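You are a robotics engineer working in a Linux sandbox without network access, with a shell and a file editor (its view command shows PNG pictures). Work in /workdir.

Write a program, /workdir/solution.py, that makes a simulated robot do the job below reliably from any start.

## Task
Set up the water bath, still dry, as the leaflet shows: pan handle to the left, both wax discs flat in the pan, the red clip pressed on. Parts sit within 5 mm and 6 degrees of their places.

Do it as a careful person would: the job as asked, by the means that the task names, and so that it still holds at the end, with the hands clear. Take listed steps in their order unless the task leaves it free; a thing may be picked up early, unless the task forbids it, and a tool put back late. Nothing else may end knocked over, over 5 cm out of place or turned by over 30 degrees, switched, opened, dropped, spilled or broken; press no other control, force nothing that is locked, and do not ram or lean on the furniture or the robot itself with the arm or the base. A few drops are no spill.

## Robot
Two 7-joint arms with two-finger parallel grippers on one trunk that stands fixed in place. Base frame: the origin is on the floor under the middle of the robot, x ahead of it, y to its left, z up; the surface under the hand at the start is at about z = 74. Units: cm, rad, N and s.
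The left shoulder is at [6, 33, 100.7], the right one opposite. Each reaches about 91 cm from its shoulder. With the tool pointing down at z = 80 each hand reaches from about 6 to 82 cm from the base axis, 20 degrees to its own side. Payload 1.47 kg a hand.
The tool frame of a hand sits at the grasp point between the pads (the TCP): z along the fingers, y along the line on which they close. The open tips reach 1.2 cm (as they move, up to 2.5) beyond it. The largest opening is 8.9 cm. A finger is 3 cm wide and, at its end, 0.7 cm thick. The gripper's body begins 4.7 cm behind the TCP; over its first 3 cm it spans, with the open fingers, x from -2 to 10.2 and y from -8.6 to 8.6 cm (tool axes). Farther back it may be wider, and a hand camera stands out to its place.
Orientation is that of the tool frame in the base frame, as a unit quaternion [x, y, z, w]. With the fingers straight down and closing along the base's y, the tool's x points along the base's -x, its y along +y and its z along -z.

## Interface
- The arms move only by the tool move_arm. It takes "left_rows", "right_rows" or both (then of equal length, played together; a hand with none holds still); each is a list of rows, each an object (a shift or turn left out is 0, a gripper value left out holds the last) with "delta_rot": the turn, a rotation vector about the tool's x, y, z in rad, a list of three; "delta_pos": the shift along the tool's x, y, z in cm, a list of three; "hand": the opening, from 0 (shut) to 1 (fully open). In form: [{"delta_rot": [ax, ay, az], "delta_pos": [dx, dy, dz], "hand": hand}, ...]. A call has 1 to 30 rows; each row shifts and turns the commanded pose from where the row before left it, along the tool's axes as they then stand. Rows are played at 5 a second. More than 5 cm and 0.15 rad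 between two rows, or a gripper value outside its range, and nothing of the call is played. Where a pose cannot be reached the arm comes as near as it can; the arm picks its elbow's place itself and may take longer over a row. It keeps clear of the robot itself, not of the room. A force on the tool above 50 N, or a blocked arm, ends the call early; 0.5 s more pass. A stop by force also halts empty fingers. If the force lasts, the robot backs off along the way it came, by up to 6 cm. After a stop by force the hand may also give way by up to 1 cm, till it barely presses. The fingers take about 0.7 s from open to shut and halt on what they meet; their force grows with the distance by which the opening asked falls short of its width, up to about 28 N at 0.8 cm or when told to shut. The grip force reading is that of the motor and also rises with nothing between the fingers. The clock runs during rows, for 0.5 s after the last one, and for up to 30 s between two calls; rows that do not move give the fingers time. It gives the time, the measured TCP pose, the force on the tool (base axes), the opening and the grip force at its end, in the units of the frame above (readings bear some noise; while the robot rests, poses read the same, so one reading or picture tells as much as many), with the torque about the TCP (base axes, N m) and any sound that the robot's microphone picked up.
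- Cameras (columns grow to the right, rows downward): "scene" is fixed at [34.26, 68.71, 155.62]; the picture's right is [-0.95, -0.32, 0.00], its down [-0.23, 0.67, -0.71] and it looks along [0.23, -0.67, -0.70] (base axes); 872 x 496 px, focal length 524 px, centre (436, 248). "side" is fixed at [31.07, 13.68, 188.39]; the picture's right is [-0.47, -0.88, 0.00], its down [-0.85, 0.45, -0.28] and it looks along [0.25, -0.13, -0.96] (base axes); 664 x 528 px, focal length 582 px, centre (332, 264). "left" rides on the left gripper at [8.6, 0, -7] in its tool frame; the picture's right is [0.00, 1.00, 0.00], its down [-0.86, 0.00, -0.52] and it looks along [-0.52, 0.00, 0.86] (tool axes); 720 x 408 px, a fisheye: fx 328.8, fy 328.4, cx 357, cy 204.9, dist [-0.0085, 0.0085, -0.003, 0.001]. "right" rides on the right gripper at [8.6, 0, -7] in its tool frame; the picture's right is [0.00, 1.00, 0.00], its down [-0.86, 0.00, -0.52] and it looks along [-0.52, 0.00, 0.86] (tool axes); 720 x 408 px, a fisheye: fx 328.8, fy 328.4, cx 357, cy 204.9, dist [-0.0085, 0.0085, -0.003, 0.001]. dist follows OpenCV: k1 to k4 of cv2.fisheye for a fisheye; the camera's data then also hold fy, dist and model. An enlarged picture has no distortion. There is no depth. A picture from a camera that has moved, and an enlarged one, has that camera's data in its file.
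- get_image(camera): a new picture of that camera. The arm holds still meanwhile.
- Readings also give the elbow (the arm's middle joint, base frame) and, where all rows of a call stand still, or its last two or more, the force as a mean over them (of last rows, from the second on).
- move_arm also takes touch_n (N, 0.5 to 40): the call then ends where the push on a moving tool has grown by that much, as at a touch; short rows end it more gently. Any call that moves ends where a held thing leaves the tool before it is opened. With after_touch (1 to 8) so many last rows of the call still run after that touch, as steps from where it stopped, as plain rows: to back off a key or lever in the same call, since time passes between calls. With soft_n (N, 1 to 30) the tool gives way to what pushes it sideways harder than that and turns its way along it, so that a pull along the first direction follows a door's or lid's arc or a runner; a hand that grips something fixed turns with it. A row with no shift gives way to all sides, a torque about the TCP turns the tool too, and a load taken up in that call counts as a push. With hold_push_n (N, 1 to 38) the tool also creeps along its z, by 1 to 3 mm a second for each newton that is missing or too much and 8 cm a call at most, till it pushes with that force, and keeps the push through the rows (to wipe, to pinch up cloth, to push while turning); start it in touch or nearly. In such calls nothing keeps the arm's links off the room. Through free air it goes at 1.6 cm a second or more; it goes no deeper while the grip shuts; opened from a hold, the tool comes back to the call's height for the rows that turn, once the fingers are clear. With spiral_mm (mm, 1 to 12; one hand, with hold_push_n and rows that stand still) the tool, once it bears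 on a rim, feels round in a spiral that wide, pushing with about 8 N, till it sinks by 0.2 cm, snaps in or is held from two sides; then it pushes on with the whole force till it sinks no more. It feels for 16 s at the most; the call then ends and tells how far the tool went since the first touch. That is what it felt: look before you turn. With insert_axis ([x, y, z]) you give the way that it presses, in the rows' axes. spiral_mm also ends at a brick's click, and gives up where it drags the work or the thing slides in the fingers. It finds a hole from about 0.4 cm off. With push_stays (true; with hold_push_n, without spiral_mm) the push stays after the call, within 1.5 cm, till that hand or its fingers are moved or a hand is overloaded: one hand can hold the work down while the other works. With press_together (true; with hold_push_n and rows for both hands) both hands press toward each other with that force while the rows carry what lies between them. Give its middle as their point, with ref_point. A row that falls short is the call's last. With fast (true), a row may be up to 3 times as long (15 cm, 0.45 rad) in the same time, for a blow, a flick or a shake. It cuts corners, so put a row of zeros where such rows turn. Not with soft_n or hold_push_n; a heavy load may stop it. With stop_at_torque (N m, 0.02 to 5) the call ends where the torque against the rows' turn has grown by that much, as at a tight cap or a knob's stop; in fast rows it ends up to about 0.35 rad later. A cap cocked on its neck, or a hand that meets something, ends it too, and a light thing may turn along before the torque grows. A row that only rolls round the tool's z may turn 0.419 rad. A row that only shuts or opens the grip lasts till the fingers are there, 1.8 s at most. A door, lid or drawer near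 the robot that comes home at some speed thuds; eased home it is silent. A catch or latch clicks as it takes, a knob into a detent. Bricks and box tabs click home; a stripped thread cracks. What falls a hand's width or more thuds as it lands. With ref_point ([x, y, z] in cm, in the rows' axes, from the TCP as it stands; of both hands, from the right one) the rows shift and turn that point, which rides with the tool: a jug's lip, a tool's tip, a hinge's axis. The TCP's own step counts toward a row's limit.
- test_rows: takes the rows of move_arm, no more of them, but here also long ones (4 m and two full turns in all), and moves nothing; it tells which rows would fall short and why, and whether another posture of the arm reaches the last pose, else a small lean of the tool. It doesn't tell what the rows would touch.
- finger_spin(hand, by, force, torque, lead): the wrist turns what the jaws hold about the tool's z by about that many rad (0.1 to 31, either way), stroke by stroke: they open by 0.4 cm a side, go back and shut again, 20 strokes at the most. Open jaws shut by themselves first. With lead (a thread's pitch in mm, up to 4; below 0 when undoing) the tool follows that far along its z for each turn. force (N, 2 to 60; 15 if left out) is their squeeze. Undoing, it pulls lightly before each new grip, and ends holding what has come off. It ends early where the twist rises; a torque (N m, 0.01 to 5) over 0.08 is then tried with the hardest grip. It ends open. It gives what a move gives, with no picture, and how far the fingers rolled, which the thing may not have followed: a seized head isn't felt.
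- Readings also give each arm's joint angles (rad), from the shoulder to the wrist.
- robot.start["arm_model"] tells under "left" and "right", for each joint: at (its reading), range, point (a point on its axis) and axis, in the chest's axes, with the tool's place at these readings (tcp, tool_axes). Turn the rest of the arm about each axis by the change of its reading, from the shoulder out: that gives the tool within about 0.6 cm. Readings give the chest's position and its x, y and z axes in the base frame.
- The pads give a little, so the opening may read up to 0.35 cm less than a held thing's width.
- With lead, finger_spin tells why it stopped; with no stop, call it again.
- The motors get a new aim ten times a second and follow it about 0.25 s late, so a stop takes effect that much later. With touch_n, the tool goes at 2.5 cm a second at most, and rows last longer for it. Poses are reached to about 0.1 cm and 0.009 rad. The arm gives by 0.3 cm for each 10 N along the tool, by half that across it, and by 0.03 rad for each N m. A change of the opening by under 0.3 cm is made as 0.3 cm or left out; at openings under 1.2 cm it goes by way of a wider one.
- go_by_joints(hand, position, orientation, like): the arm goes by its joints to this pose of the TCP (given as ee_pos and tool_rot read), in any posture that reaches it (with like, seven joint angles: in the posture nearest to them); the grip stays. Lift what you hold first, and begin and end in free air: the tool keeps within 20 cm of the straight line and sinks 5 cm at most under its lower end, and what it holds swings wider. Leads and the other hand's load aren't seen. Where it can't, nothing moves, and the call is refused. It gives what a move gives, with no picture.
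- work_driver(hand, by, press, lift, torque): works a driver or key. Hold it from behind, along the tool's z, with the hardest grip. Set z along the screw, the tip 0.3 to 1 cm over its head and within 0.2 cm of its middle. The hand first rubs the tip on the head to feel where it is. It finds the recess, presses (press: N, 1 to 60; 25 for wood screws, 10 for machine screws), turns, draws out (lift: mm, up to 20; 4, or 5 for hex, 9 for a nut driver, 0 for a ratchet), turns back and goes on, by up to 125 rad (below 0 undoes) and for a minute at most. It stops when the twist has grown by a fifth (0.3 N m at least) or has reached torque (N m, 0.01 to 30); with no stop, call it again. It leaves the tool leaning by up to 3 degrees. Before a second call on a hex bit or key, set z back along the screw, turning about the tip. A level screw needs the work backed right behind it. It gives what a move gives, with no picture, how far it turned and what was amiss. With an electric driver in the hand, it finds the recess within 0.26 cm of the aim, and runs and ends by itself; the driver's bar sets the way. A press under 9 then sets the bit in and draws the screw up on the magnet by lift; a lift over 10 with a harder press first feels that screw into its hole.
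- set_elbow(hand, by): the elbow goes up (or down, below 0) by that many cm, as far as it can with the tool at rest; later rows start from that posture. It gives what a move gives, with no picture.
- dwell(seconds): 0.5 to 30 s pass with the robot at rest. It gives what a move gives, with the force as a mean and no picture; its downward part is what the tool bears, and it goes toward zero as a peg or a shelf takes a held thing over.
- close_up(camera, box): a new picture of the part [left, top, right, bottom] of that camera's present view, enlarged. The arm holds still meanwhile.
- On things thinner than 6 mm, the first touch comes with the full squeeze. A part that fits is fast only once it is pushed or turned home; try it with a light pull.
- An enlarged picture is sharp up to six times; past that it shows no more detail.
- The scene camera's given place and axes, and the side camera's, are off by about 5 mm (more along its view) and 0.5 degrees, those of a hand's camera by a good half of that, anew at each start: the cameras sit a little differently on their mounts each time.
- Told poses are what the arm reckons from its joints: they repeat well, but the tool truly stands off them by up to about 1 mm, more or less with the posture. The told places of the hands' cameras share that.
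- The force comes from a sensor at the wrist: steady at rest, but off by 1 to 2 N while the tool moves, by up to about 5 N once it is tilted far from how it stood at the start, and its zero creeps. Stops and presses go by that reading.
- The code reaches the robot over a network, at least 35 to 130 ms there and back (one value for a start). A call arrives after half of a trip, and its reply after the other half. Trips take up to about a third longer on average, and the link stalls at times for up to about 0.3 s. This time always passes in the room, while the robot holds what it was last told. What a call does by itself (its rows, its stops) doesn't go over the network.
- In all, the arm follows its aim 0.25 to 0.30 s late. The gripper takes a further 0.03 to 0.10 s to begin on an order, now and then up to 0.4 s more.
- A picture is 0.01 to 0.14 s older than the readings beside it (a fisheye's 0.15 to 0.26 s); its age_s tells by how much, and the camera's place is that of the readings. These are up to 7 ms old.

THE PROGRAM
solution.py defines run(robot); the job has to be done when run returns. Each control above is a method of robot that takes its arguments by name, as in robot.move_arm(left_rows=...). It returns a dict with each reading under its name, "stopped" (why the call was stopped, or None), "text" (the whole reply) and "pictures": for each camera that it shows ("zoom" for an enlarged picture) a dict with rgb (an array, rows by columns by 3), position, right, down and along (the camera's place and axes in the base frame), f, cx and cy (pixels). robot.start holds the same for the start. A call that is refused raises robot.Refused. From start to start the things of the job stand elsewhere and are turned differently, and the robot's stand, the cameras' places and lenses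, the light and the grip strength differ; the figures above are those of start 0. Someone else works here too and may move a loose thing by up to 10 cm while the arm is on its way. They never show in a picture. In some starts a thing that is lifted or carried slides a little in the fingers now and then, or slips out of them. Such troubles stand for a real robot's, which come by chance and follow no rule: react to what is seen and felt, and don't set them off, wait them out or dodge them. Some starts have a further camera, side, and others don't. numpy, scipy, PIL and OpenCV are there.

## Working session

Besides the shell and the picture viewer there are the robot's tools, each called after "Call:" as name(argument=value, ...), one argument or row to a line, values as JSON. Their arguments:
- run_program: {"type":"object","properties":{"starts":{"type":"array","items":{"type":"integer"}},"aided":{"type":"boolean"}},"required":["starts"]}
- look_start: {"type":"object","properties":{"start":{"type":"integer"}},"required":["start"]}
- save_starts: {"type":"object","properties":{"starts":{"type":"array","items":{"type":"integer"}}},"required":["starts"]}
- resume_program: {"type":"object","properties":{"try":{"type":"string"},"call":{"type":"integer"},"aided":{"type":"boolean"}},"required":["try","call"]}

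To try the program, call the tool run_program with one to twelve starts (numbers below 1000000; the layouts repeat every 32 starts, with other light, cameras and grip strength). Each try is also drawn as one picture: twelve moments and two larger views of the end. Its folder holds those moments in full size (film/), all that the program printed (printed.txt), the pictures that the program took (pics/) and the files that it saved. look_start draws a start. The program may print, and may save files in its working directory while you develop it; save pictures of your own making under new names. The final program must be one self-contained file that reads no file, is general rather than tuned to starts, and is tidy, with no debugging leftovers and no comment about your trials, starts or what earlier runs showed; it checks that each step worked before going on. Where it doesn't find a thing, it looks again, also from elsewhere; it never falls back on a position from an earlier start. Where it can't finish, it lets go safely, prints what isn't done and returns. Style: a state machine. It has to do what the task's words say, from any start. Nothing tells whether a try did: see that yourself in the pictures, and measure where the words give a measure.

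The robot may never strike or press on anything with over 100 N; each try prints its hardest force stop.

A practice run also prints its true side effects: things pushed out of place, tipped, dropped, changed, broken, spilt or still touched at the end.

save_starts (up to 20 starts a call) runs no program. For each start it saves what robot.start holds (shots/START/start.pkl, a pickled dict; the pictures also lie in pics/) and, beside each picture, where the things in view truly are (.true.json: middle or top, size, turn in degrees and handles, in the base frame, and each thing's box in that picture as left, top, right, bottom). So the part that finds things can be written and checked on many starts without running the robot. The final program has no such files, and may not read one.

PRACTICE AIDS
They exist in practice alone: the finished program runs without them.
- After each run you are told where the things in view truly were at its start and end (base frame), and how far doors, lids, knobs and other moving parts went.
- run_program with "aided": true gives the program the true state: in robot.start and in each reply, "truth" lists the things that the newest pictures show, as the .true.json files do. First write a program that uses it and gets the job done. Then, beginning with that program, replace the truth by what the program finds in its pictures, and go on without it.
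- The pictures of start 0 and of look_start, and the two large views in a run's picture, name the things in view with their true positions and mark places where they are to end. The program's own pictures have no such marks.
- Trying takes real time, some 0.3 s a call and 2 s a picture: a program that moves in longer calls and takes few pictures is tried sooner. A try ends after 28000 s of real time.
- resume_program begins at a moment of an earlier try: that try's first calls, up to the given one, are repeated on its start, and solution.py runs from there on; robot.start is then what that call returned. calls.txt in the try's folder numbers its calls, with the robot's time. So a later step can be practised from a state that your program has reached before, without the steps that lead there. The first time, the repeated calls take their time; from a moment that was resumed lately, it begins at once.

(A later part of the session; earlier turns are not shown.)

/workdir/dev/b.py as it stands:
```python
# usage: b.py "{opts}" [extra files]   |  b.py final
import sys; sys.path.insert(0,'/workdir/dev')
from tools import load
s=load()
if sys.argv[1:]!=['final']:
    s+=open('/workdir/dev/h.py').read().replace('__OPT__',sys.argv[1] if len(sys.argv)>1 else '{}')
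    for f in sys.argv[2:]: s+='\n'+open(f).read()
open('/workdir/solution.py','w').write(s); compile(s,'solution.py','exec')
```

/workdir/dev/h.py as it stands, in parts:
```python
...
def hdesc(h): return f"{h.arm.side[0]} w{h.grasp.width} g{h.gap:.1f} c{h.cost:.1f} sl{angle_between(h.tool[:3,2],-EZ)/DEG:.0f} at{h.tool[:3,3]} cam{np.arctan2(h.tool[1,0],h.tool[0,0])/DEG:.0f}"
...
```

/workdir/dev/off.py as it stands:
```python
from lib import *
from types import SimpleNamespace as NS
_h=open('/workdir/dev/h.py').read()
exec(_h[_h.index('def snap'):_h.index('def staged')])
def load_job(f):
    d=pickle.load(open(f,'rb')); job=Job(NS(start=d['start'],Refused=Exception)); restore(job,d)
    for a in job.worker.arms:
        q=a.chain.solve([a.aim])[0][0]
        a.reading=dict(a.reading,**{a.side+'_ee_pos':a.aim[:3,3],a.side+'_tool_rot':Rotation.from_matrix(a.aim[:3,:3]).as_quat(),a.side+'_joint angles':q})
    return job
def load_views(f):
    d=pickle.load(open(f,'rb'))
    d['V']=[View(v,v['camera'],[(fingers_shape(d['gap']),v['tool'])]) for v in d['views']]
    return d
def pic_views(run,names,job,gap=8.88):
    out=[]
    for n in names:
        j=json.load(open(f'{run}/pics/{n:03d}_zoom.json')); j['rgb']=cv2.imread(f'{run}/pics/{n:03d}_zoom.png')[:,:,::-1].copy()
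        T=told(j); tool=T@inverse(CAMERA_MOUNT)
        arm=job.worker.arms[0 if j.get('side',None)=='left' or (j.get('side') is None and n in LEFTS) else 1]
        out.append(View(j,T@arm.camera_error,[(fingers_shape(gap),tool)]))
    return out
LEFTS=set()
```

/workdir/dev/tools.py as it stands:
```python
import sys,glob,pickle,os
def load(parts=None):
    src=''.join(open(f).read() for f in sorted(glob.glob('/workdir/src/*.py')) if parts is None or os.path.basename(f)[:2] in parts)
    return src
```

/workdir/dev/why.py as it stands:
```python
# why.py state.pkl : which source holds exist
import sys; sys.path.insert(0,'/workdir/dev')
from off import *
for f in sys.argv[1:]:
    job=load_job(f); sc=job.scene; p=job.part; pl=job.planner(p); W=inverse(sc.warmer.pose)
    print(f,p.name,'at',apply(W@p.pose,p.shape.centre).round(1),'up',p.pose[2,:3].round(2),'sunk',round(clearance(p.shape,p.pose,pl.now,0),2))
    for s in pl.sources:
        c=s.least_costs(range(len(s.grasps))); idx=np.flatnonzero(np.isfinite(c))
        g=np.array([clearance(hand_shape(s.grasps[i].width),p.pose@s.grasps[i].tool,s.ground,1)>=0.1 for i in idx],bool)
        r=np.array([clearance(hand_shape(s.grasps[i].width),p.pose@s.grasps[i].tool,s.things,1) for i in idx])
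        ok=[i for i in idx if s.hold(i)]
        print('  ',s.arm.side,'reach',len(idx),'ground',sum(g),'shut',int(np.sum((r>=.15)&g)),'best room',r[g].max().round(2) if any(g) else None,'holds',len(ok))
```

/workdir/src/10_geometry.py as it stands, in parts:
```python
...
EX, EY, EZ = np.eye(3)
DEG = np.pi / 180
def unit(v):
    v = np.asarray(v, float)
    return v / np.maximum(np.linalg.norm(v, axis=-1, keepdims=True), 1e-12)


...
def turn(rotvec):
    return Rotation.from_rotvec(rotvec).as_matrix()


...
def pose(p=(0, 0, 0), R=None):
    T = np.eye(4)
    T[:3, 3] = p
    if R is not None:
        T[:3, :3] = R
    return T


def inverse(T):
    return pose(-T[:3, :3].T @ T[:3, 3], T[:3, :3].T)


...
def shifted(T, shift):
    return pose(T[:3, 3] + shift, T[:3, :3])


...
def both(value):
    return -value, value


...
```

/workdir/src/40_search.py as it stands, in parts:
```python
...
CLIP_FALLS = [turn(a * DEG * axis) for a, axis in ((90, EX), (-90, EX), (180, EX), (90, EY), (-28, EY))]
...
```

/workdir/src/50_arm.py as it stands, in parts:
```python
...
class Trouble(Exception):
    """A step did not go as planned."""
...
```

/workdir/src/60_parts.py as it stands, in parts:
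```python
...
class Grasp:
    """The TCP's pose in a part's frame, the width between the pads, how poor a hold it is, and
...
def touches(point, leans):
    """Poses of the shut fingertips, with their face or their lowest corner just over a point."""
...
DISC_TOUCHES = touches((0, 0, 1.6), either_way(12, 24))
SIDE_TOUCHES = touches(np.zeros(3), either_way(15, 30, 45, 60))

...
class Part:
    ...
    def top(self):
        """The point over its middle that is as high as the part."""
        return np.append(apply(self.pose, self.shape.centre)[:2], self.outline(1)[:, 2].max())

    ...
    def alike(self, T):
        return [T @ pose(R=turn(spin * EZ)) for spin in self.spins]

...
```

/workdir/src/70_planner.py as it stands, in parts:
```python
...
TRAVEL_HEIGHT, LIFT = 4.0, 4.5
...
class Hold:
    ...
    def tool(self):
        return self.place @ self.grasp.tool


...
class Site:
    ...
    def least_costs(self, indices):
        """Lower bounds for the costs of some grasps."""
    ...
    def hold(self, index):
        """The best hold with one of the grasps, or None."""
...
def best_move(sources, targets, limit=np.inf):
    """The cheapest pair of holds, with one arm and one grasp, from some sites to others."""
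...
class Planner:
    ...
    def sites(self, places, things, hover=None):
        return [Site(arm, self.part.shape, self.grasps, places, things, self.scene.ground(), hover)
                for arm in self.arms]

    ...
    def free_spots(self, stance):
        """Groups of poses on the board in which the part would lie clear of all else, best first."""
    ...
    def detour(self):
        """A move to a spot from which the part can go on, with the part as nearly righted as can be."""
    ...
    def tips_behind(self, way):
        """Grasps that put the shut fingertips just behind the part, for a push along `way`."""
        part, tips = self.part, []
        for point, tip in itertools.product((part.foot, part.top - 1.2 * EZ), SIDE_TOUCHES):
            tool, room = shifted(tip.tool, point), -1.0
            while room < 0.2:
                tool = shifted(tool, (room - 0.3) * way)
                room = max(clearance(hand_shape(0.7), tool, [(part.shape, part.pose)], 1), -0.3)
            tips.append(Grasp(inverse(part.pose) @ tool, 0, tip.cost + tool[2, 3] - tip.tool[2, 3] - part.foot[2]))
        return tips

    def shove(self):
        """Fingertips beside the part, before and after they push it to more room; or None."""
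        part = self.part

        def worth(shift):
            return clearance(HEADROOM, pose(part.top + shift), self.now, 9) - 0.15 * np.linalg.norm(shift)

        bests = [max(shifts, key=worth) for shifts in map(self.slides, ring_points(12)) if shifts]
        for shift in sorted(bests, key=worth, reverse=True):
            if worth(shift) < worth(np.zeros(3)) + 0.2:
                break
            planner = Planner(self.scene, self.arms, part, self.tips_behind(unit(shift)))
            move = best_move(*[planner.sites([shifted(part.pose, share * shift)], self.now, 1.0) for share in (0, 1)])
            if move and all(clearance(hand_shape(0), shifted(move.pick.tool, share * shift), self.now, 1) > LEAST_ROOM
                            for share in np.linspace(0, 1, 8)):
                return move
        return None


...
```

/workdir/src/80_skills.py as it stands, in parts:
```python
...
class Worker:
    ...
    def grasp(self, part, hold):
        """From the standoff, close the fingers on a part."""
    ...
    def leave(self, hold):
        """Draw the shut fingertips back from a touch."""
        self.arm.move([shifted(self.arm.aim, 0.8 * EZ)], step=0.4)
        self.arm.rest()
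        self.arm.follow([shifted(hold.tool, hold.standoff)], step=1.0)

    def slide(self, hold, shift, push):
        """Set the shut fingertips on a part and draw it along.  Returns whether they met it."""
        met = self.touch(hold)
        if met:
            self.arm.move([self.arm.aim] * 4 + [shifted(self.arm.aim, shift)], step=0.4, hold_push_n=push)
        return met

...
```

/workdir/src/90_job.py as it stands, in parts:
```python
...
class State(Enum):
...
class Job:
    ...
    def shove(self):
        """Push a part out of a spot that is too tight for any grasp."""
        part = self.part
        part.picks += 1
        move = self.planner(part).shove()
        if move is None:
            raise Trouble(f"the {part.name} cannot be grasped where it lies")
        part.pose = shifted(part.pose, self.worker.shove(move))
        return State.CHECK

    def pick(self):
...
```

```bash
cd /workdir && python3 - <<'EOF'
import sys; sys.path.insert(0,'dev'); from ed import sub
sub('60','SIDE_TOUCHES = touches(','LOOSE_TOUCHES = touches(')
sub('70','part.top - 1.2 * EZ), SIDE_TOUCHES):','part.top - 1.2 * EZ), LOOSE_TOUCHES):')
sub('70','''    def shove(self):
        """Fingertips beside the part, before and after they push it to more room; or None."""
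''','''    def tips_on_top(self, _way):
        """Grasps that put the shut fingertips just over the part."""
        part = self.part
        return [Grasp(inverse(part.pose) @ shifted(tip.tool, part.top), 0, tip.cost) for tip in LOOSE_TOUCHES]

    def shove(self, tips):
        """The fingertips at the part, before and after they slide it to more room; or None."""
''')
sub('70','self.tips_behind(unit(shift)))','tips(unit(shift)))')
sub('90','''        """Push a part out of a spot that is too tight for any grasp."""
        part = self.part
        part.picks += 1
        move = self.planner(part).shove()
        if move is None:
            raise Trouble(f"the {part.name} cannot be grasped where it lies")
        part.pose = shifted(part.pose, self.worker.shove(move))
        return State.CHECK
''','''        """Push a part out of a spot that is too tight for any grasp, or else drag it by its top."""
        worker, part, planner = self.worker, self.part, self.planner(self.part)
        part.picks += 1
        if move := planner.shove(planner.tips_behind):
            part.pose = shifted(part.pose, worker.shove(move))
        elif move := planner.shove(planner.tips_on_top):
            worker.slide(move.pick, (move.put.place - part.pose)[:3, 3], 3.0)
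            worker.leave(move.put)
            part.pose = move.put.place
        else:
            raise Trouble(f"the {part.name} cannot be grasped where it lies")
        return State.CHECK
''')
EOF
python3 --version; timeout 570 python3 dev/simdrop.py clip 104,105,107,109,111,112,113,121,123,125,129, 0 2.5 | cut -c1-200; timeout 300 python3 dev/simdrop.py clip 1,5,47,53, 0 18 | cut -c1-200
```

```text
Python 3.13.15
clip 104 11s st5 r1.9 at[-1.  -1.5] h11.3 clear shove 1.3
clip 105 11s st5 r1.0 at[-1.   0.1] h11.4 clear shove 2.1
clip 109 13s st3 r1.9 at[1.8 0.4] h11.3 clear shove clear shove !! SHOVE the clip cannot be grasped where it lies
clip 107 17s st4 r1.6 at[0.8 1.4] h11.3 clear shove via2.3 via1.8 0.7
clip 111 15s st5 r1.7 at[-1.6  0.2] h11.3 clear shove via4.1 0.8
clip 112 18s st1 r1.4 at[ 0.9 -1.1] h11.3 clear shove via3.3 via2.0 0.0
clip 113 20s st4 r1.7 at[ 1.4 -1. ] h11.3 clear shove via2.5 via2.1 0.6
clip 121 18s st1 r1.1 at[ 1.  -0.2] h11.3 clear shove via3.2 via1.8 0.3
clip 123 11s st1 r1.2 at[0.7 0.9] h11.3 clear shove clear shove !! SHOVE the clip cannot be grasped where it lies
clip 129 12s st5 r2.1 at[-2.1 -0.2] h11.3 clear shove 2.2
clip 125 22s st3 r2.2 at[-1.8 -1.3] h11.3 clear shove via3.4 via2.0 via1.9 0.5
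clip 1 7s st5 r15.4 at[ 5.9 14.3] h0.0 clear shove clear shove !! SHOVE the clip cannot be grasped where it lies
clip 5 10s st2 r11.5 at[-2.7 11.2] h-0.0 clear shove !! SHOVE the clip cannot be grasped where it lies
clip 47 11s st0 r10.3 at[-4.9  9. ] h0.0 clear shove !! SHOVE the clip cannot be grasped where it lies
clip 53 14s st4 r14.4 at[ 8.1 11.9] h0.0 clear shove clear shove clear shove !! SHOVE the clip cannot be grasped where it lies
```

```bash
cd /workdir && ls runs/042_start64/s411* && python3 dev/b.py "{'resume':'/workdir/runs/042_start64/s411_PLAN.pkl','state':'SHOVE','until':('PLACE','clip')}" && for s in 74 78; do echo == $s; grep -E "FINAL|NUDGE|ADJUST|DROP|err " runs/042_start$s/dev.txt | cut -c1-170; grep -E "inspect (upper|lower|pan|warmer|collar)" runs/042_start$s/dev.txt | tail -8 | cut -c1-170; done
```

```text
runs/042_start64/s411_DRAG.pkl
runs/042_start64/s411_PLAN.pkl
== 74
  * DROP pot [-7.  2.  9.]
  err [-0.01  0.04 -0.09] [0.1  0.54]
  err [ 0.01 -0.06  0.08] [0.11 0.01]
  err [-0.14 -0.    0.11] [0.18 0.09]
  err [-0.03 -0.01  0.05] [0.06 0.3 ]
  * DROP lower [-9. -7. 14.]
  err [0.03 0.81 0.11] [0.82 0.  ]
  err [0.26 0.5  0.05] [0.56 0.  ]
#382 t729 w876 cpu90 NUDGE upper wax disc
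  err [0.   0.89 0.04] [0.89 0.  ]
#395 t756 w908 cpu92 NUDGE upper wax disc
  err [-0.01 -0.15  0.03] [0.16 0.  ]
  err [-0.02  0.05  0.1 ] [0.11 0.03]
  err [-0.36 -0.09 -0.03] [0.38 0.  ]
  * FINAL pot:0.15/0.5 tri:0.11/0.0 col:0.24/0.2 pan:0.38/2.1 low:0.19/0.0 upp:0.29/0.0 cli:0.00/0.0 the:0.03/0.0
  #408 inspect upper wax disc 0.86 [0.85 0.87] 231 d [-0.17 -0.01 -0.01  0.   -0.   -0.  ] at [62.76  2.98 85.14] tilt 0.0 hd 149.6
  #415 inspect pan 0.77 [0.75 0.79] 998 d [-0.04 -0.05 -0.01 -0.    0.   -0.68] at [62.83  2.95 83.15] tilt 0.0 hd -91.1
  #484 inspect collar 0.91 [0.92 0.9 ] 324 d [ 0.01  0.03 -0.01 -0.   -0.    0.17] at [63.01  3.15 86.46] tilt 0.0 hd -89.9
  #491 inspect pan 0.77 [0.75 0.79] 835 d [ 0.08  0.02 -0.05  0.    0.   -0.13] at [62.92  3.01 83.14] tilt 0.0 hd -91.3
  #497 inspect upper wax disc 0.85 [0.84 0.86] 228 d [0.07 0.07 0.05 0.   0.   0.  ] at [62.83  3.05 85.18] tilt 0.0 hd 149.6
  #555 inspect collar 0.84 [0.86 0.83] 314 d [-0.01  0.02  0.    0.    0.   -0.07] at [63.    3.17 86.46] tilt 0.0 hd -90.0
  #562 inspect pan 0.77 [0.76 0.79] 813 d [-0.06  0.39  0.01  0.    0.   -0.94] at [62.86  3.4  83.15] tilt 0.0 hd -92.3
  #568 inspect upper wax disc 0.86 [0.84 0.87] 232 d [-0.05  0.37 -0.03  0.    0.    0.  ] at [62.78  3.41 85.16] tilt 0.0 hd 149.6
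== 78
  err [-0.18  0.02  0.07] [0.19 0.32]
  err [-0.19  0.06  0.04] [0.2  0.13]
  err [-0.07  0.07 -0.07] [0.12 0.48]
  err [-0.07  0.06 -0.06] [0.11 0.28]
  * DROP lower [-7. -5. 16.]
  err [-0.16  0.15  0.28] [0.36 0.  ]
  err [0.46 0.34 0.16] [0.59 0.  ]
#362 t675 w810 cpu97 NUDGE upper wax disc
  err [0.01 0.21 0.22] [0.31 0.  ]
#377 t704 w844 cpu100 NUDGE upper wax disc
  err [-0.08 -0.    0.23] [0.24 0.  ]
#390 t725 w870 cpu101 NUDGE upper wax disc
  * DROP clip [16. -6. 12.]
  err [-0.09  0.11 -0.04] [0.15 0.9 ]
  err [ 0.17  0.1  -0.1 ] [0.22 1.39]
#829 t1464 w1709 cpu185 NUDGE upper wax disc
  err [0.31 0.04 0.27] [0.42 0.  ]
#844 t1497 w1739 cpu188 NUDGE upper wax disc
  * FINAL pot:0.27/0.3 tri:0.14/0.1 col:0.11/0.3 pan:0.18/1.7 low:0.35/0.0 upp:0.32/0.0 cli:0.00/0.0 the:0.08/0.0
  #746 inspect upper wax disc 0.69 [0.67 0.71] 215 d [ 0.03  0.12 -0.15  0.    0.    0.  ] at [63.06  3.25 85.09] tilt 0.0 hd 30.2
  #810 inspect collar 0.87 [0.91 0.84] 327 d [ 0.02  0.    0.01 -0.    0.   -0.02] at [63.14  3.1  86.33] tilt 0.0 hd 90.7
  #817 inspect pan 0.64 [0.62 0.65] 759 d [ 0.01 -0.23 -0.02  0.    0.    0.8 ] at [63.18  2.89 82.98] tilt 0.0 hd -87.8
  #823 inspect upper wax disc 0.76 [0.97 0.55] 213 d [ 0.02 -0.25 -0.05 -0.   -0.    0.  ] at [63.08  3.   85.05] tilt 0.0 hd 30.2
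  #844 inspect upper wax disc 0.76 [0.74 0.77] 211 d [ 0.06 -0.21  0.15  0.    0.    0.  ] at [63.15  2.57 85.19] tilt 0.0 hd 30.2
  #851 inspect collar 0.87 [0.9  0.85] 303 d [-0.04 -0.03  0.13  0.   -0.   -0.31] at [63.1   3.07 86.45] tilt 0.0 hd 90.4
  #857 inspect pan 0.75 [0.74 0.75] 825 d [-0.07 -0.07  0.15  0.    0.   -0.36] at [63.12  2.82 83.13] tilt 0.0 hd -88.2
  #863 inspect upper wax disc 0.8 [0.83 0.78] 212 d [ 0.01 -0.    0.   -0.   -0.   -0.  ] at [63.16  2.57 85.2 ] tilt 0.0 hd 30.2
```

Call:
resume_program(
  try="042_start64",
  call=411,
  aided=true,
)

```text
start 64: the program ran to its end; ended at 1315 s after 285 calls; force stops 0; side effects: thermo clip is still touched; picture: runs/043_start64/film.png
truly, at the start (base frame, cm): enamel pot middle [67.9, 28.0, 78.3], turned 167.0 degrees; trivet middle [50.5, 28.6, 76.1], turned 93.0 degrees; steam collar middle [71.1, -41.2, 76.7], turned -77.0 degrees; melting pan middle [53.5, -40.2, 80.4], turned -83.0 degrees; wax disc middle [49.2, 10.5, 76.1], turned -114.0 degrees; wax disc middle [62.2, 10.4, 76.1], turned 8.0 degrees; dial thermometer middle [54.1, -20.8, 77.2], turned 48.0 degrees; thermometer clip middle [62.6, -22.7, 76.4], turned -18.0 degrees; wax warmer middle [62.4, -7.0, 78.2], turned -90.0 degrees; yellow work board middle [62.0, -7.0, 76.9], turned -90.0 degrees
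truly, at the end (base frame, cm): enamel pot middle [63.0, -6.9, 84.1], turned 90.0 degrees; trivet middle [61.7, -6.2, 82.3], turned 150.0 degrees; steam collar middle [62.9, -6.8, 87.8], turned -90.0 degrees; melting pan middle [62.9, -1.8, 88.2], turned -90.0 degrees; wax disc middle [63.1, -6.9, 85.9], turned -116.0 degrees; wax disc middle [63.0, -6.8, 84.3], turned 87.0 degrees; dial thermometer middle [57.9, -34.8, 77.2], turned 0.0 degrees; thermometer clip middle [63.0, -10.4, 96.1], turned -90.0 degrees; wax warmer middle [62.4, -7.0, 78.2], turned -90.0 degrees; yellow work board middle [62.0, -7.0, 76.9], turned -90.0 degrees; water bath leaflet middle [92.2, 2.8, 87.3], turned -98.0 degrees
check: the clip is not where it was
check: the clip is not where it was
check: the clip is not where it was
```

```bash
cd /workdir && cut -c1-180 runs/043_start64/dev.txt | head -120
```

```text
#411 t0 w0 cpu1 SHOVE clip
#418 t740 w18 cpu2 CHECK clip
  #424 inspect clip 0.2 [0.17 0.22] 362 d [0. 0. 0. 0. 0. 0.] at [48.72 -7.71 76.53] tilt 86.8 hd -129.6
  !! Lost('the clip is not where it was') [(array([ 0.54,  0.22,  0.03,  2.13, -0.  ,  0.79, -2.05]), array([47.28, -6.69, 84.83]))]
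#424 t752 w28 cpu3 RECOVER clip
#425 t756 w30 cpu4 SURVEY clip
  leaf True cal [(np.True_, array([-0.02,  0.36, -0.18,  0.09, -0.28, -0.13])), (np.True_, array([ 0.06,  0.04, -0.3 ,  0.05,  0.04, -0.38]))] []
#445 t784 w54 cpu9 REVIEW clip
  #453 inspect collar 0.86 [0.85 0.86] 329 d [-0.   -0.   -0.03 -0.   -0.   -0.04] at [62.84 -6.77 86.44] tilt 0.0 hd 90.1
  #460 inspect pan 0.79 [0.81 0.78] 979 d [ 0.01  0.    0.03  0.   -0.    0.02] at [62.84 -6.67 83.19] tilt 0.0 hd -90.0
  #467 inspect upper wax disc 0.85 [0.85 0.85] 240 d [0.   0.   0.05 0.   0.   0.  ] at [63.02 -6.85 85.23] tilt 0.0 hd -0.0
#467 t816 w77 cpu12 CHOOSE clip
#467 t816 w77 cpu12 CHECK clip
  #474 inspect clip 0.83 [0.85 0.81] 261 d [-0.02  0.04  0.01 -0.35  1.08  0.39] at [ 52.33 -14.82  76.42] tilt 90.3 hd -92.3
#474 t835 w90 cpu13 PLAN clip
#474 t835 w103 cpu27 CLEAR clip
  #480 inspect thermometer 0.77 [0.71 0.83] 298 d [ 0.01  0.01  0.   -0.6  -0.79 -0.39] at [ 56.16 -22.3   77.17] tilt 77.4 hd 10.5
#480 t858 w126 cpu35 PICK thermometer
  #483 glance thermometer 0.77 [0.77] 170 d [ 0.02 -0.02 -0.   -0.03  0.03  0.2 ] at [ 56.19 -22.32  77.17] tilt 77.4 hd 10.6
  #490 measure_grip thermometer 0.81 [0.81] 146 d [ 0.12 -0.01 -0.13 -0.   -0.12  0.19] at [ 55.23 -21.52  82.93] tilt 77.4 hd 10.2
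#490 t881 w142 cpu36 SET_DOWN thermometer
   #493 move_arm stop: stopped in row 10 (right hand): touch [] [-0.3  0.7  0.3]
#495 t892 w153 cpu36 CHOOSE thermometer
#495 t892 w153 cpu36 CHECK clip
  #501 inspect clip 0.8 [0.81 0.79] 265 d [ 0.01  0.   -0.01  0.06 -0.06  0.11] at [ 52.34 -14.82  76.41] tilt 90.4 hd -92.2
#501 t904 w161 cpu37 PLAN clip
#501 t904 w175 cpu51 CLEAR clip
#501 t904 w175 cpu51 SHOVE clip
   #507 move_arm stop: stopped in row 10 (left hand): touch [] [-1.5  0.3  2.3]
#509 t939 w205 cpu52 CHECK clip
  #516 inspect clip 0.41 [0.32 0.5 ] 432 d [0. 0. 0. 0. 0. 0.] at [ 51.15 -16.89  76.41] tilt 93.9 hd -92.2
  !! Lost('the clip is not where it was') [(array([ 0.21,  0.16,  0.12,  2.22, -0.03,  0.76,  1.92]), array([ 50.04, -17.55,  84.74]))]
#516 t955 w217 cpu54 RECOVER clip
#517 t959 w219 cpu54 SURVEY clip
  leaf True cal [(np.True_, array([-0.02,  0.36, -0.18,  0.09, -0.28, -0.13])), (np.True_, array([ 0.06,  0.04, -0.3 ,  0.05,  0.04, -0.38]))] []
#536 t984 w241 cpu59 REVIEW clip
  #543 inspect collar 0.87 [0.87 0.88] 327 d [-0.   -0.   -0.    0.    0.    0.02] at [62.83 -6.77 86.44] tilt 0.0 hd 90.1
  #549 inspect pan 0.8 [0.82 0.78] 981 d [ 0.01  0.01  0.02  0.   -0.    0.01] at [62.86 -6.66 83.21] tilt 0.0 hd -90.0
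  #556 inspect upper wax disc 0.88 [0.88 0.87] 240 d [-0.01  0.01 -0.    0.   -0.   -0.  ] at [63.01 -6.84 85.23] tilt 0.0 hd -0.0
#556 t1015 w262 cpu62 CHOOSE clip
#556 t1015 w262 cpu62 CHECK clip
  #563 inspect clip 0.82 [0.87 0.78] 318 d [-0.07 -0.03 -0.03 -3.33  5.84 -2.11] at [ 51.74 -15.78  76.42] tilt 89.7 hd -75.1
#563 t1033 w273 cpu63 PLAN clip
#563 t1033 w293 cpu83 CLEAR clip
#563 t1033 w293 cpu83 SHOVE clip
#570 t1075 w317 cpu85 CHECK clip
  #577 inspect clip 0.45 [0.39 0.52] 175 d [0. 0. 0. 0. 0. 0.] at [ 46.85 -18.6   76.42] tilt 94.3 hd -75.1
  !! Lost('the clip is not where it was') [(array([ 0.35,  0.04, -0.02,  2.37, -0.01,  0.73,  0.86]), array([ 46.4 , -19.26,  84.78]))]
#577 t1093 w328 cpu86 RECOVER clip
#578 t1096 w330 cpu86 SURVEY clip
  leaf True cal [(np.True_, array([-0.02,  0.36, -0.18,  0.09, -0.28, -0.13])), (np.True_, array([ 0.06,  0.04, -0.3 ,  0.05,  0.04, -0.38]))] []
#598 t1122 w348 cpu89 REVIEW clip
  #606 inspect collar 0.78 [0.75 0.81] 328 d [ 0.02  0.01  0.03  0.   -0.    0.05] at [62.85 -6.76 86.47] tilt 0.0 hd 90.1
  #612 inspect pan 0.76 [0.78 0.75] 979 d [-0.01 -0.01  0.   -0.   -0.   -0.01] at [62.84 -6.67 83.21] tilt 0.0 hd -90.0
  #618 inspect upper wax disc 0.87 [0.87 0.87] 239 d [ 0.01 -0.01 -0.02 -0.    0.   -0.  ] at [63.02 -6.85 85.21] tilt 0.0 hd -0.0
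#618 t1150 w366 cpu91 CHOOSE clip
#618 t1150 w366 cpu92 CHECK clip
  #625 inspect clip 0.75 [0.75 0.75] 423 d [  -0.05   -0.05    2.31   94.7  -152.39   -1.  ] at [ 48.34 -17.99  77.54] tilt 179.1 hd -58.5
#625 t1167 w377 cpu94 PLAN clip
  plan False 2.1 r w2.36 g4.0 c0.7 sl44 at[ 47.68 -16.89  78.28] cam-58 -> r w2.36 g3.1 c0.4 sl45 at[ 51.73 -26.88  78.16] cam-0
#625 t1167 w380 cpu96 PICK clip
  #628 glance clip 0.8 [0.8] 164 d [ 0.09 -0.05 -0.    0.   -0.   -0.17] at [ 48.43 -18.04  77.54] tilt 179.1 hd -58.7
  #635 measure_grip clip 0.8 [0.8] 96 d [ 0.04  0.05 -0.04  0.67 -1.5  -0.2 ] at [ 46.25 -14.46  81.84] tilt 178.6 hd -59.2
#635 t1189 w393 cpu97 SET_DOWN clip
   #638 move_arm stop: stopped in row 13 (right hand): touch [] [-0.7  1.3  0.4]
#640 t1203 w405 cpu97 CHOOSE clip
#640 t1203 w405 cpu97 CHECK clip
  #646 inspect clip 0.81 [0.83 0.78] 340 d [-0.13  0.   -0.02  0.33  0.85 -1.31] at [ 50.83 -26.91  77.03] tilt 89.1 hd 174.1
#646 t1214 w412 cpu98 PLAN clip
  plan False 1.8 l w2.36 g4.0 c0.4 sl44 at[ 47.91 -26.81  78.36] cam178 -> l w2.36 g3.1 c0.4 sl45 at[ 48.59 -26.87  78.16] cam-0
#646 t1214 w413 cpu99 PICK clip
  #651 glance clip 0.9 [0.9] 186 d [ 0.07  0.06 -0.   -0.   -0.    0.57] at [ 50.89 -26.84  77.03] tilt 89.1 hd 174.6
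  #658 measure_grip clip 0.93 [0.93] 114 d [ 0.09  0.   -0.14  0.06  0.15 -0.02] at [ 46.9  -26.63  81.28] tilt 89.4 hd 157.7
#658 t1239 w427 cpu99 SET_DOWN clip
   #662 move_arm stop: stopped in row 10 (left hand): touch [] [-0.6 -0.2  1.2]
#664 t1258 w443 cpu99 CHOOSE clip
#664 t1258 w443 cpu99 CHECK clip
  #672 inspect clip 0.73 [0.72 0.75] 469 d [-0.12 -0.02  0.04  0.25  0.24  0.33] at [ 49.83 -27.02  75.35] tilt 0.0 hd -0.1
#672 t1278 w453 cpu100 PLAN clip
  plan True 0.1 r w2.36 g4.0 c0.1 sl0 at[ 50.79 -27.02  78.41] cam-0 -> r w2.36 g3.1 c0.0 sl0 at[ 62.84 -11.31  94.92] cam-90
#672 t1278 w453 cpu100 PICK clip
  #675 glance clip 0.84 [0.84] 184 d [-0.03 -0.02 -0.   -0.    0.   -0.38] at [ 49.8  -27.04  75.35] tilt 0.0 hd -0.4
  #682 measure_grip clip 0.87 [0.87] 137 d [-0.04 -0.   -0.2  -0.18 -0.32  0.01] at [ 49.73 -26.96  79.68] tilt 0.3 hd -0.5
#682 t1292 w463 cpu101 CARRY clip
  #685 measure_grip clip 0.83 [0.83] 138 d [-0.02  0.01 -0.01  0.22  0.51 -0.01] at [ 62.95 -10.43  95.12] tilt 0.9 hd -90.3
  #687 glance pan 0.71 [0.71] 297 d [ 0.03 -0.15 -0.   -0.    0.   -0.  ] at [62.87 -6.82 83.21] tilt 0.0 hd -90.0
#688 t1300 w473 cpu102 ALIGN clip
  #695 watch clip 0.74 [0.78 0.7 ] 347 d [-0.14 -0.04  0.12 -0.87  0.02 -0.05] spread 0.024 [array([ 63.,  19., 109.]), array([ 48.,  15., 109.])]
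  #695 watch pan 0.78 [0.78 0.77] 509 d [-0.02  0.17  0.01 -0.   -0.    0.07] spread 0.019 
#696 t1315 w488 cpu102 PLACE clip
end #696 t1315 w488
```

```bash
cd /workdir && python3 dev/why.py runs/043_start64/s474_PLAN.pkl runs/043_start64/s501_PLAN.pkl runs/043_start64/s563_PLAN.pkl runs/042_start64/s411_PLAN.pkl; cat > tmp/w2.py <<'EOF'
import sys; sys.path.insert(0,'/workdir/dev')
from off import *
job=load_job(sys.argv[1]); sc=job.scene; p=job.part; pl=job.planner(p)
for s in pl.sources:
    c=s.least_costs(range(len(s.grasps)))
    for i in np.flatnonzero(np.isfinite(c)):
        h=s.hold(i)
        if h: print(i,hdesc(h) if 0 else (h.arm.side,h.grasp.width,round(h.cost,2),h.grasp.tool[:3,2].round(2),h.tool[:3,2].round(2),h.standoff.round(1)))
st=p.pose[:3,:3]
sp=pl.free_spots(st); print(len(sp))
n=0
for places in sp[:6]:
    for place in places:
        m=best_move(pl.sources,pl.sites(p.alike(place),pl.now,LIFT)); print(place[:3,3].round(1),m and round(m.cost,1),end='; ')
    print()
EOF
python3 tmp/w2.py runs/043_start64/s501_PLAN.pkl
```

```text
runs/043_start64/s474_PLAN.pkl clip at [  7.9 -11.7   1.2] up [ 0.26  0.97 -0.01] sunk 0
   left reach 41 ground 17 shut 2 best room 1.0 holds 2
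   right reach 60 ground 23 shut 8 best room 1.0 holds 8
runs/043_start64/s501_PLAN.pkl clip at [  7.9 -11.7   1.2] up [ 0.26  0.97 -0.01] sunk 0
   left reach 41 ground 17 shut 2 best room 1.0 holds 2
   right reach 60 ground 23 shut 8 best room 1.0 holds 8
runs/043_start64/s563_PLAN.pkl clip at [  9.2 -12.2   1.2] up [0.26 0.97 0.01] sunk 0
   left reach 44 ground 16 shut 11 best room 1.0 holds 11
   right reach 53 ground 23 shut 17 best room 1.0 holds 17
runs/042_start64/s411_PLAN.pkl clip at [10.9 -8.8  1.3] up [ 0.  1. -0.] sunk 0
   left reach 19 ground 17 shut 0 best room 0.07 holds 0
   right reach 60 ground 44 shut 0 best room 0.08 holds 0
118 ('left', 2.2, np.float64(0.0), array([-0.26, -0.97,  0.  ]), array([ 0.01,  0.  , -1.  ]), array([-0., -0.,  6.]))
119 ('left', 2.2, np.float64(0.11), array([-0.26, -0.97,  0.  ]), array([ 0.01,  0.  , -1.  ]), array([-0., -0.,  6.]))
118 ('right', 2.2, np.float64(0.0), array([-0.26, -0.97,  0.  ]), array([ 0.01,  0.  , -1.  ]), array([-0., -0.,  6.]))
119 ('right', 2.2, np.float64(0.0), array([-0.26, -0.97,  0.  ]), array([ 0.01,  0.  , -1.  ]), array([-0., -0.,  6.]))
122 ('right', 2.2, np.float64(0.15), array([-0.5 , -0.87,  0.  ]), array([ 0.02,  0.26, -0.96]), array([-0.1, -1.2,  4.3]))
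123 ('right', 2.2, np.float64(0.15), array([-0.5 , -0.87,  0.  ]), array([ 0.02,  0.26, -0.96]), array([-0.1, -1.2,  4.3]))
126 ('right', 2.2, np.float64(0.13), array([-0.71, -0.71,  0.  ]), array([ 0.02,  0.5 , -0.86]), array([-0.1, -3. ,  5.2]))
127 ('right', 2.2, np.float64(0.13), array([-0.71, -0.71,  0.  ]), array([ 0.02,  0.5 , -0.86]), array([-0.1, -3. ,  5.2]))
130 ('right', 2.2, np.float64(0.53), array([-0.87, -0.5 ,  0.  ]), array([ 0.03,  0.71, -0.7 ]), array([-0.2, -4.3,  4.2]))
131 ('right', 2.2, np.float64(0.78), array([-0.87, -0.5 ,  0.  ]), array([ 0.03,  0.71, -0.7 ]), array([-0.2, -4.3,  4.2]))
82
[ 49.9 -24.   76.3] 1.4; [ 50.7 -23.7  76.3] 1.4; [ 51.  -22.9  76.3] 1.4; [ 50.7 -22.1  76.3] 1.4; [ 49.9 -21.8  76.3] 1.3; [ 49.1 -22.1  76.3] 1.3; [ 48.8 -22.8  76.3] 1.3; [ 49.1 -23.6  76.3] 1.3; 
[ 49.8 -28.   76.3] 1.4; [ 50.6 -27.7  76.3] 1.4; [ 51.  -26.9  76.3] 1.4; [ 50.7 -26.1  76.3] 1.4; [ 49.9 -25.8  76.3] 1.4; [ 49.1 -26.1  76.3] 1.3; [ 48.8 -26.8  76.3] 1.3; [ 49.1 -27.6  76.3] 1.4; 
[49.9  8.  76.3] 1.3; [50.7  8.3 76.3] 1.3; [51.   9.1 76.3] 1.3; [50.7  9.9 76.3] 1.3; [50.  10.2 76.3] 1.3; [49.2  9.9 76.3] 1.3; [48.8  9.2 76.3] 1.3; [49.1  8.4 76.3] 1.3; 
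[53.9  8.  76.3] 1.4; [54.7  8.3 76.3] 1.3; [55.   9.1 76.3] 1.3; [54.7  9.9 76.3] 1.3; [54.  10.2 76.3] 1.5; [53.2  9.9 76.3] 1.3; [52.8  9.2 76.3] 1.3; [53.1  8.4 76.3] 1.3; 
[57.9  8.  76.3] 1.3; [58.7  8.3 76.3] 2.0; [59.   9.1 76.3] None; [58.7  9.9 76.3] None; [58.  10.2 76.3] 1.3; [57.2  9.9 76.3] None; [56.8  9.1 76.3] None; [57.1  8.3 76.3] 1.8; 
[ 49.9 -20.   76.3] 1.3; [ 50.7 -19.7  76.3] 1.3; [ 51.  -18.9  76.3] 1.4; [ 50.7 -18.1  76.3] 1.3; [ 49.9 -17.8  76.3] 1.3; [ 49.1 -18.1  76.3] 1.5; [ 48.8 -18.8  76.3] 1.3; [ 49.1 -19.6  76.3] 1.3; 
```

```bash
cd /workdir && python3 - <<'EOF'
import sys; sys.path.insert(0,'dev'); from ed import sub
sub('40','''CLIP_FALLS = [turn(a * DEG * axis) for a, axis in ((90, EX), (-90, EX), (180, EX), (90, EY), (-28, EY))]
''','''CLIP_FALLS = ([turn(a * DEG * axis) for a, axis in ((180, EX), (90, EY), (-28, EY))]
              + [turn(droop * DEG * EY) @ turn(a * DEG * EX) for droop in (0, -15) for a in both(90)])
CLIP_ON_END = [turn(90 * DEG * EY) @ turn(a * DEG * EZ) for a in (0, -20, 20)]
''')
sub('60','halfway=(turn(90 * DEG * EY),)','halfway=CLIP_ON_END')
EOF
python3 - <<'EOF'
import sys; sys.path.insert(0,'/workdir/dev')
from off import *
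print([R[2].round(2) for R in CLIP_FALLS])
for f in ('runs/043_start64/s474_PLAN.pkl','runs/043_start64/s563_PLAN.pkl'):
    job=load_job('/workdir/'+f); t=time.time(); m=job.planner(job.part).detour(); print(m and (m.cost,m.pick.tool[:3,2],m.put.tool[:3,2],m.put.place[2,:3]),time.time()-t)
EOF
timeout 500 python3 dev/simdrop.py clip 200 236 22 | cut -c1-200
```

```text
[array([ 0.,  0., -1.]), array([-1.,  0.,  0.]), array([0.47, 0.  , 0.88]), array([ 0., -1.,  0.]), array([0., 1., 0.]), array([ 0.26, -0.97,  0.  ]), array([0.26, 0.97, 0.  ])]
(np.float64(1.3000004372392406), array([ 0.006,  0.002, -1.   ]), array([ 0.003,  0.006, -1.   ]), array([ 0.256,  0.967, -0.006])) 8.857494354248047
(np.float64(6.199150819252939), array([ 0.061, -0.25 , -0.966]), array([ 0.94 , -0.001, -0.342]), array([-0.94 ,  0.342, -0.   ])) 8.883846759796143
clip 201 5s st3 r12.4 at[-10.6  -6.5] h-0.0 via2.2 0.2
clip 202 10s st0 r1.1 at[-0.6  0.9] h11.3 clear shove 1.4
clip 200 23s st4 r6.8 at[-4.4  5.2] h12.1 via2.6 via3.3 via2.7 2.6
clip 203 23s st7 r21.3 at[-21.3  -1.4] h0.0 via1.3 via6.0 via2.6 via2.4 0.7
clip 204 28s st5 r2.1 at[-0.2  2.1] h11.3 clear shove via2.0 via1.9 0.3
clip 206 7s st1 r21.8 at[-14.6 -16.1] h-0.0 via2.2 via2.0 0.0
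clip 205 25s st6 r0.9 at[-0.3  0.8] h11.3 via2.4 via4.4 via1.0 via1.8 0.5
clip 207 14s st4 r1.4 at[ 0.3 -1.4] h11.3 via4.3 via2.0 0.2
clip 209 2s st0 r0.1 at[-0.1 -0. ] h11.3 1.6
clip 210 8s st1 r20.2 at[-18.8  -7.4] h-0.0 via2.6 via2.0 0.1
clip 208 24s st5 r21.1 at[20.5 -4.7] h0.0 via6.5 via1.0 via1.8 0.0
clip 211 17s st6 r4.2 at[3.1 2.9] h16.2 via4.8 via1.0 via1.8 0.7
clip 213 1s st0 r16.0 at[ -7.1 -14.3] h-0.0 1.1
clip 212 16s st2 r13.2 at[-0.1 13.2] h0.0 clear shove via3.7 0.2
clip 214 9s st7 r13.7 at[ 3.6 13.2] h0.0 clear shove !! SHOVE the right hand finds no free way
clip 216 5s st2 r12.9 at[  2.9 -12.6] h0.0 via2.6 0.0
clip 217 2s st0 r15.6 at[-14.3  -6.3] h-0.0 0.9
clip 215 15s st1 r0.3 at[0.2 0.3] h11.3 via3.2 via2.0 via2.1 0.2
clip 218 13s st3 r12.5 at[-10.9  -6.2] h-0.0 clear shove 0.4
clip 220 13s st3 r1.1 at[0.7 0.8] h11.4 clear shove 1.9
clip 221 8s st6 r4.3 at[-1.7  4. ] h16.2 via4.2 via3.3 0.5
clip 219 33s st7 r6.7 at[-6.6 -0.6] h16.3 via1.4 via4.8 via1.0 via1.9 0.7
clip 223 1s st0 r19.7 at[-18.6   6.5] h0.0 0.3
clip 222 6s st2 r21.8 at[12.2 18.1] h-1.3 via3.2 via2.4 0.0
clip 224 3s st2 r11.5 at[ 9.1 -7. ] h0.0 via3.0 0.0
clip 226 1s st0 r0.2 at[0.1 0.1] h11.3 1.2
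clip 225 13s st4 r1.8 at[ 1.2 -1.3] h11.3 via4.3 via2.0 0.2
clip 227 11s st7 r10.9 at[-3.3 10.4] h0.0 clear shove !! SHOVE the clip cannot be grasped where it lies
clip 228 5s st0 r5.8 at[ 4.7 -3.5] h12.1 via2.8 0.2
clip 230 1s st3 r0.4 at[-0.3 -0.3] h11.3 1.3
clip 229 8s st2 r16.5 at[-0.4 16.5] h-1.3 clear shove !! SHOVE the clip cannot be grasped where it lies
clip 231 2s st3 r15.3 at[-12.9  -8.2] h0.0 1.0
clip 232 10s st2 r20.3 at[-19.7   4.6] h-0.0 via1.2 via1.8 0.9
clip 234 3s st2 r19.0 at[ 12.4 -14.4] h-0.0 via2.1 0.1
clip 235 4s st3 r18.4 at[-16.6   8.1] h0.0 via2.0 1.4
clip 233 19s st1 r9.6 at[6.6 7. ] h4.9 clear shove clear shove !! SHOVE the clip cannot be grasped where it lies
```

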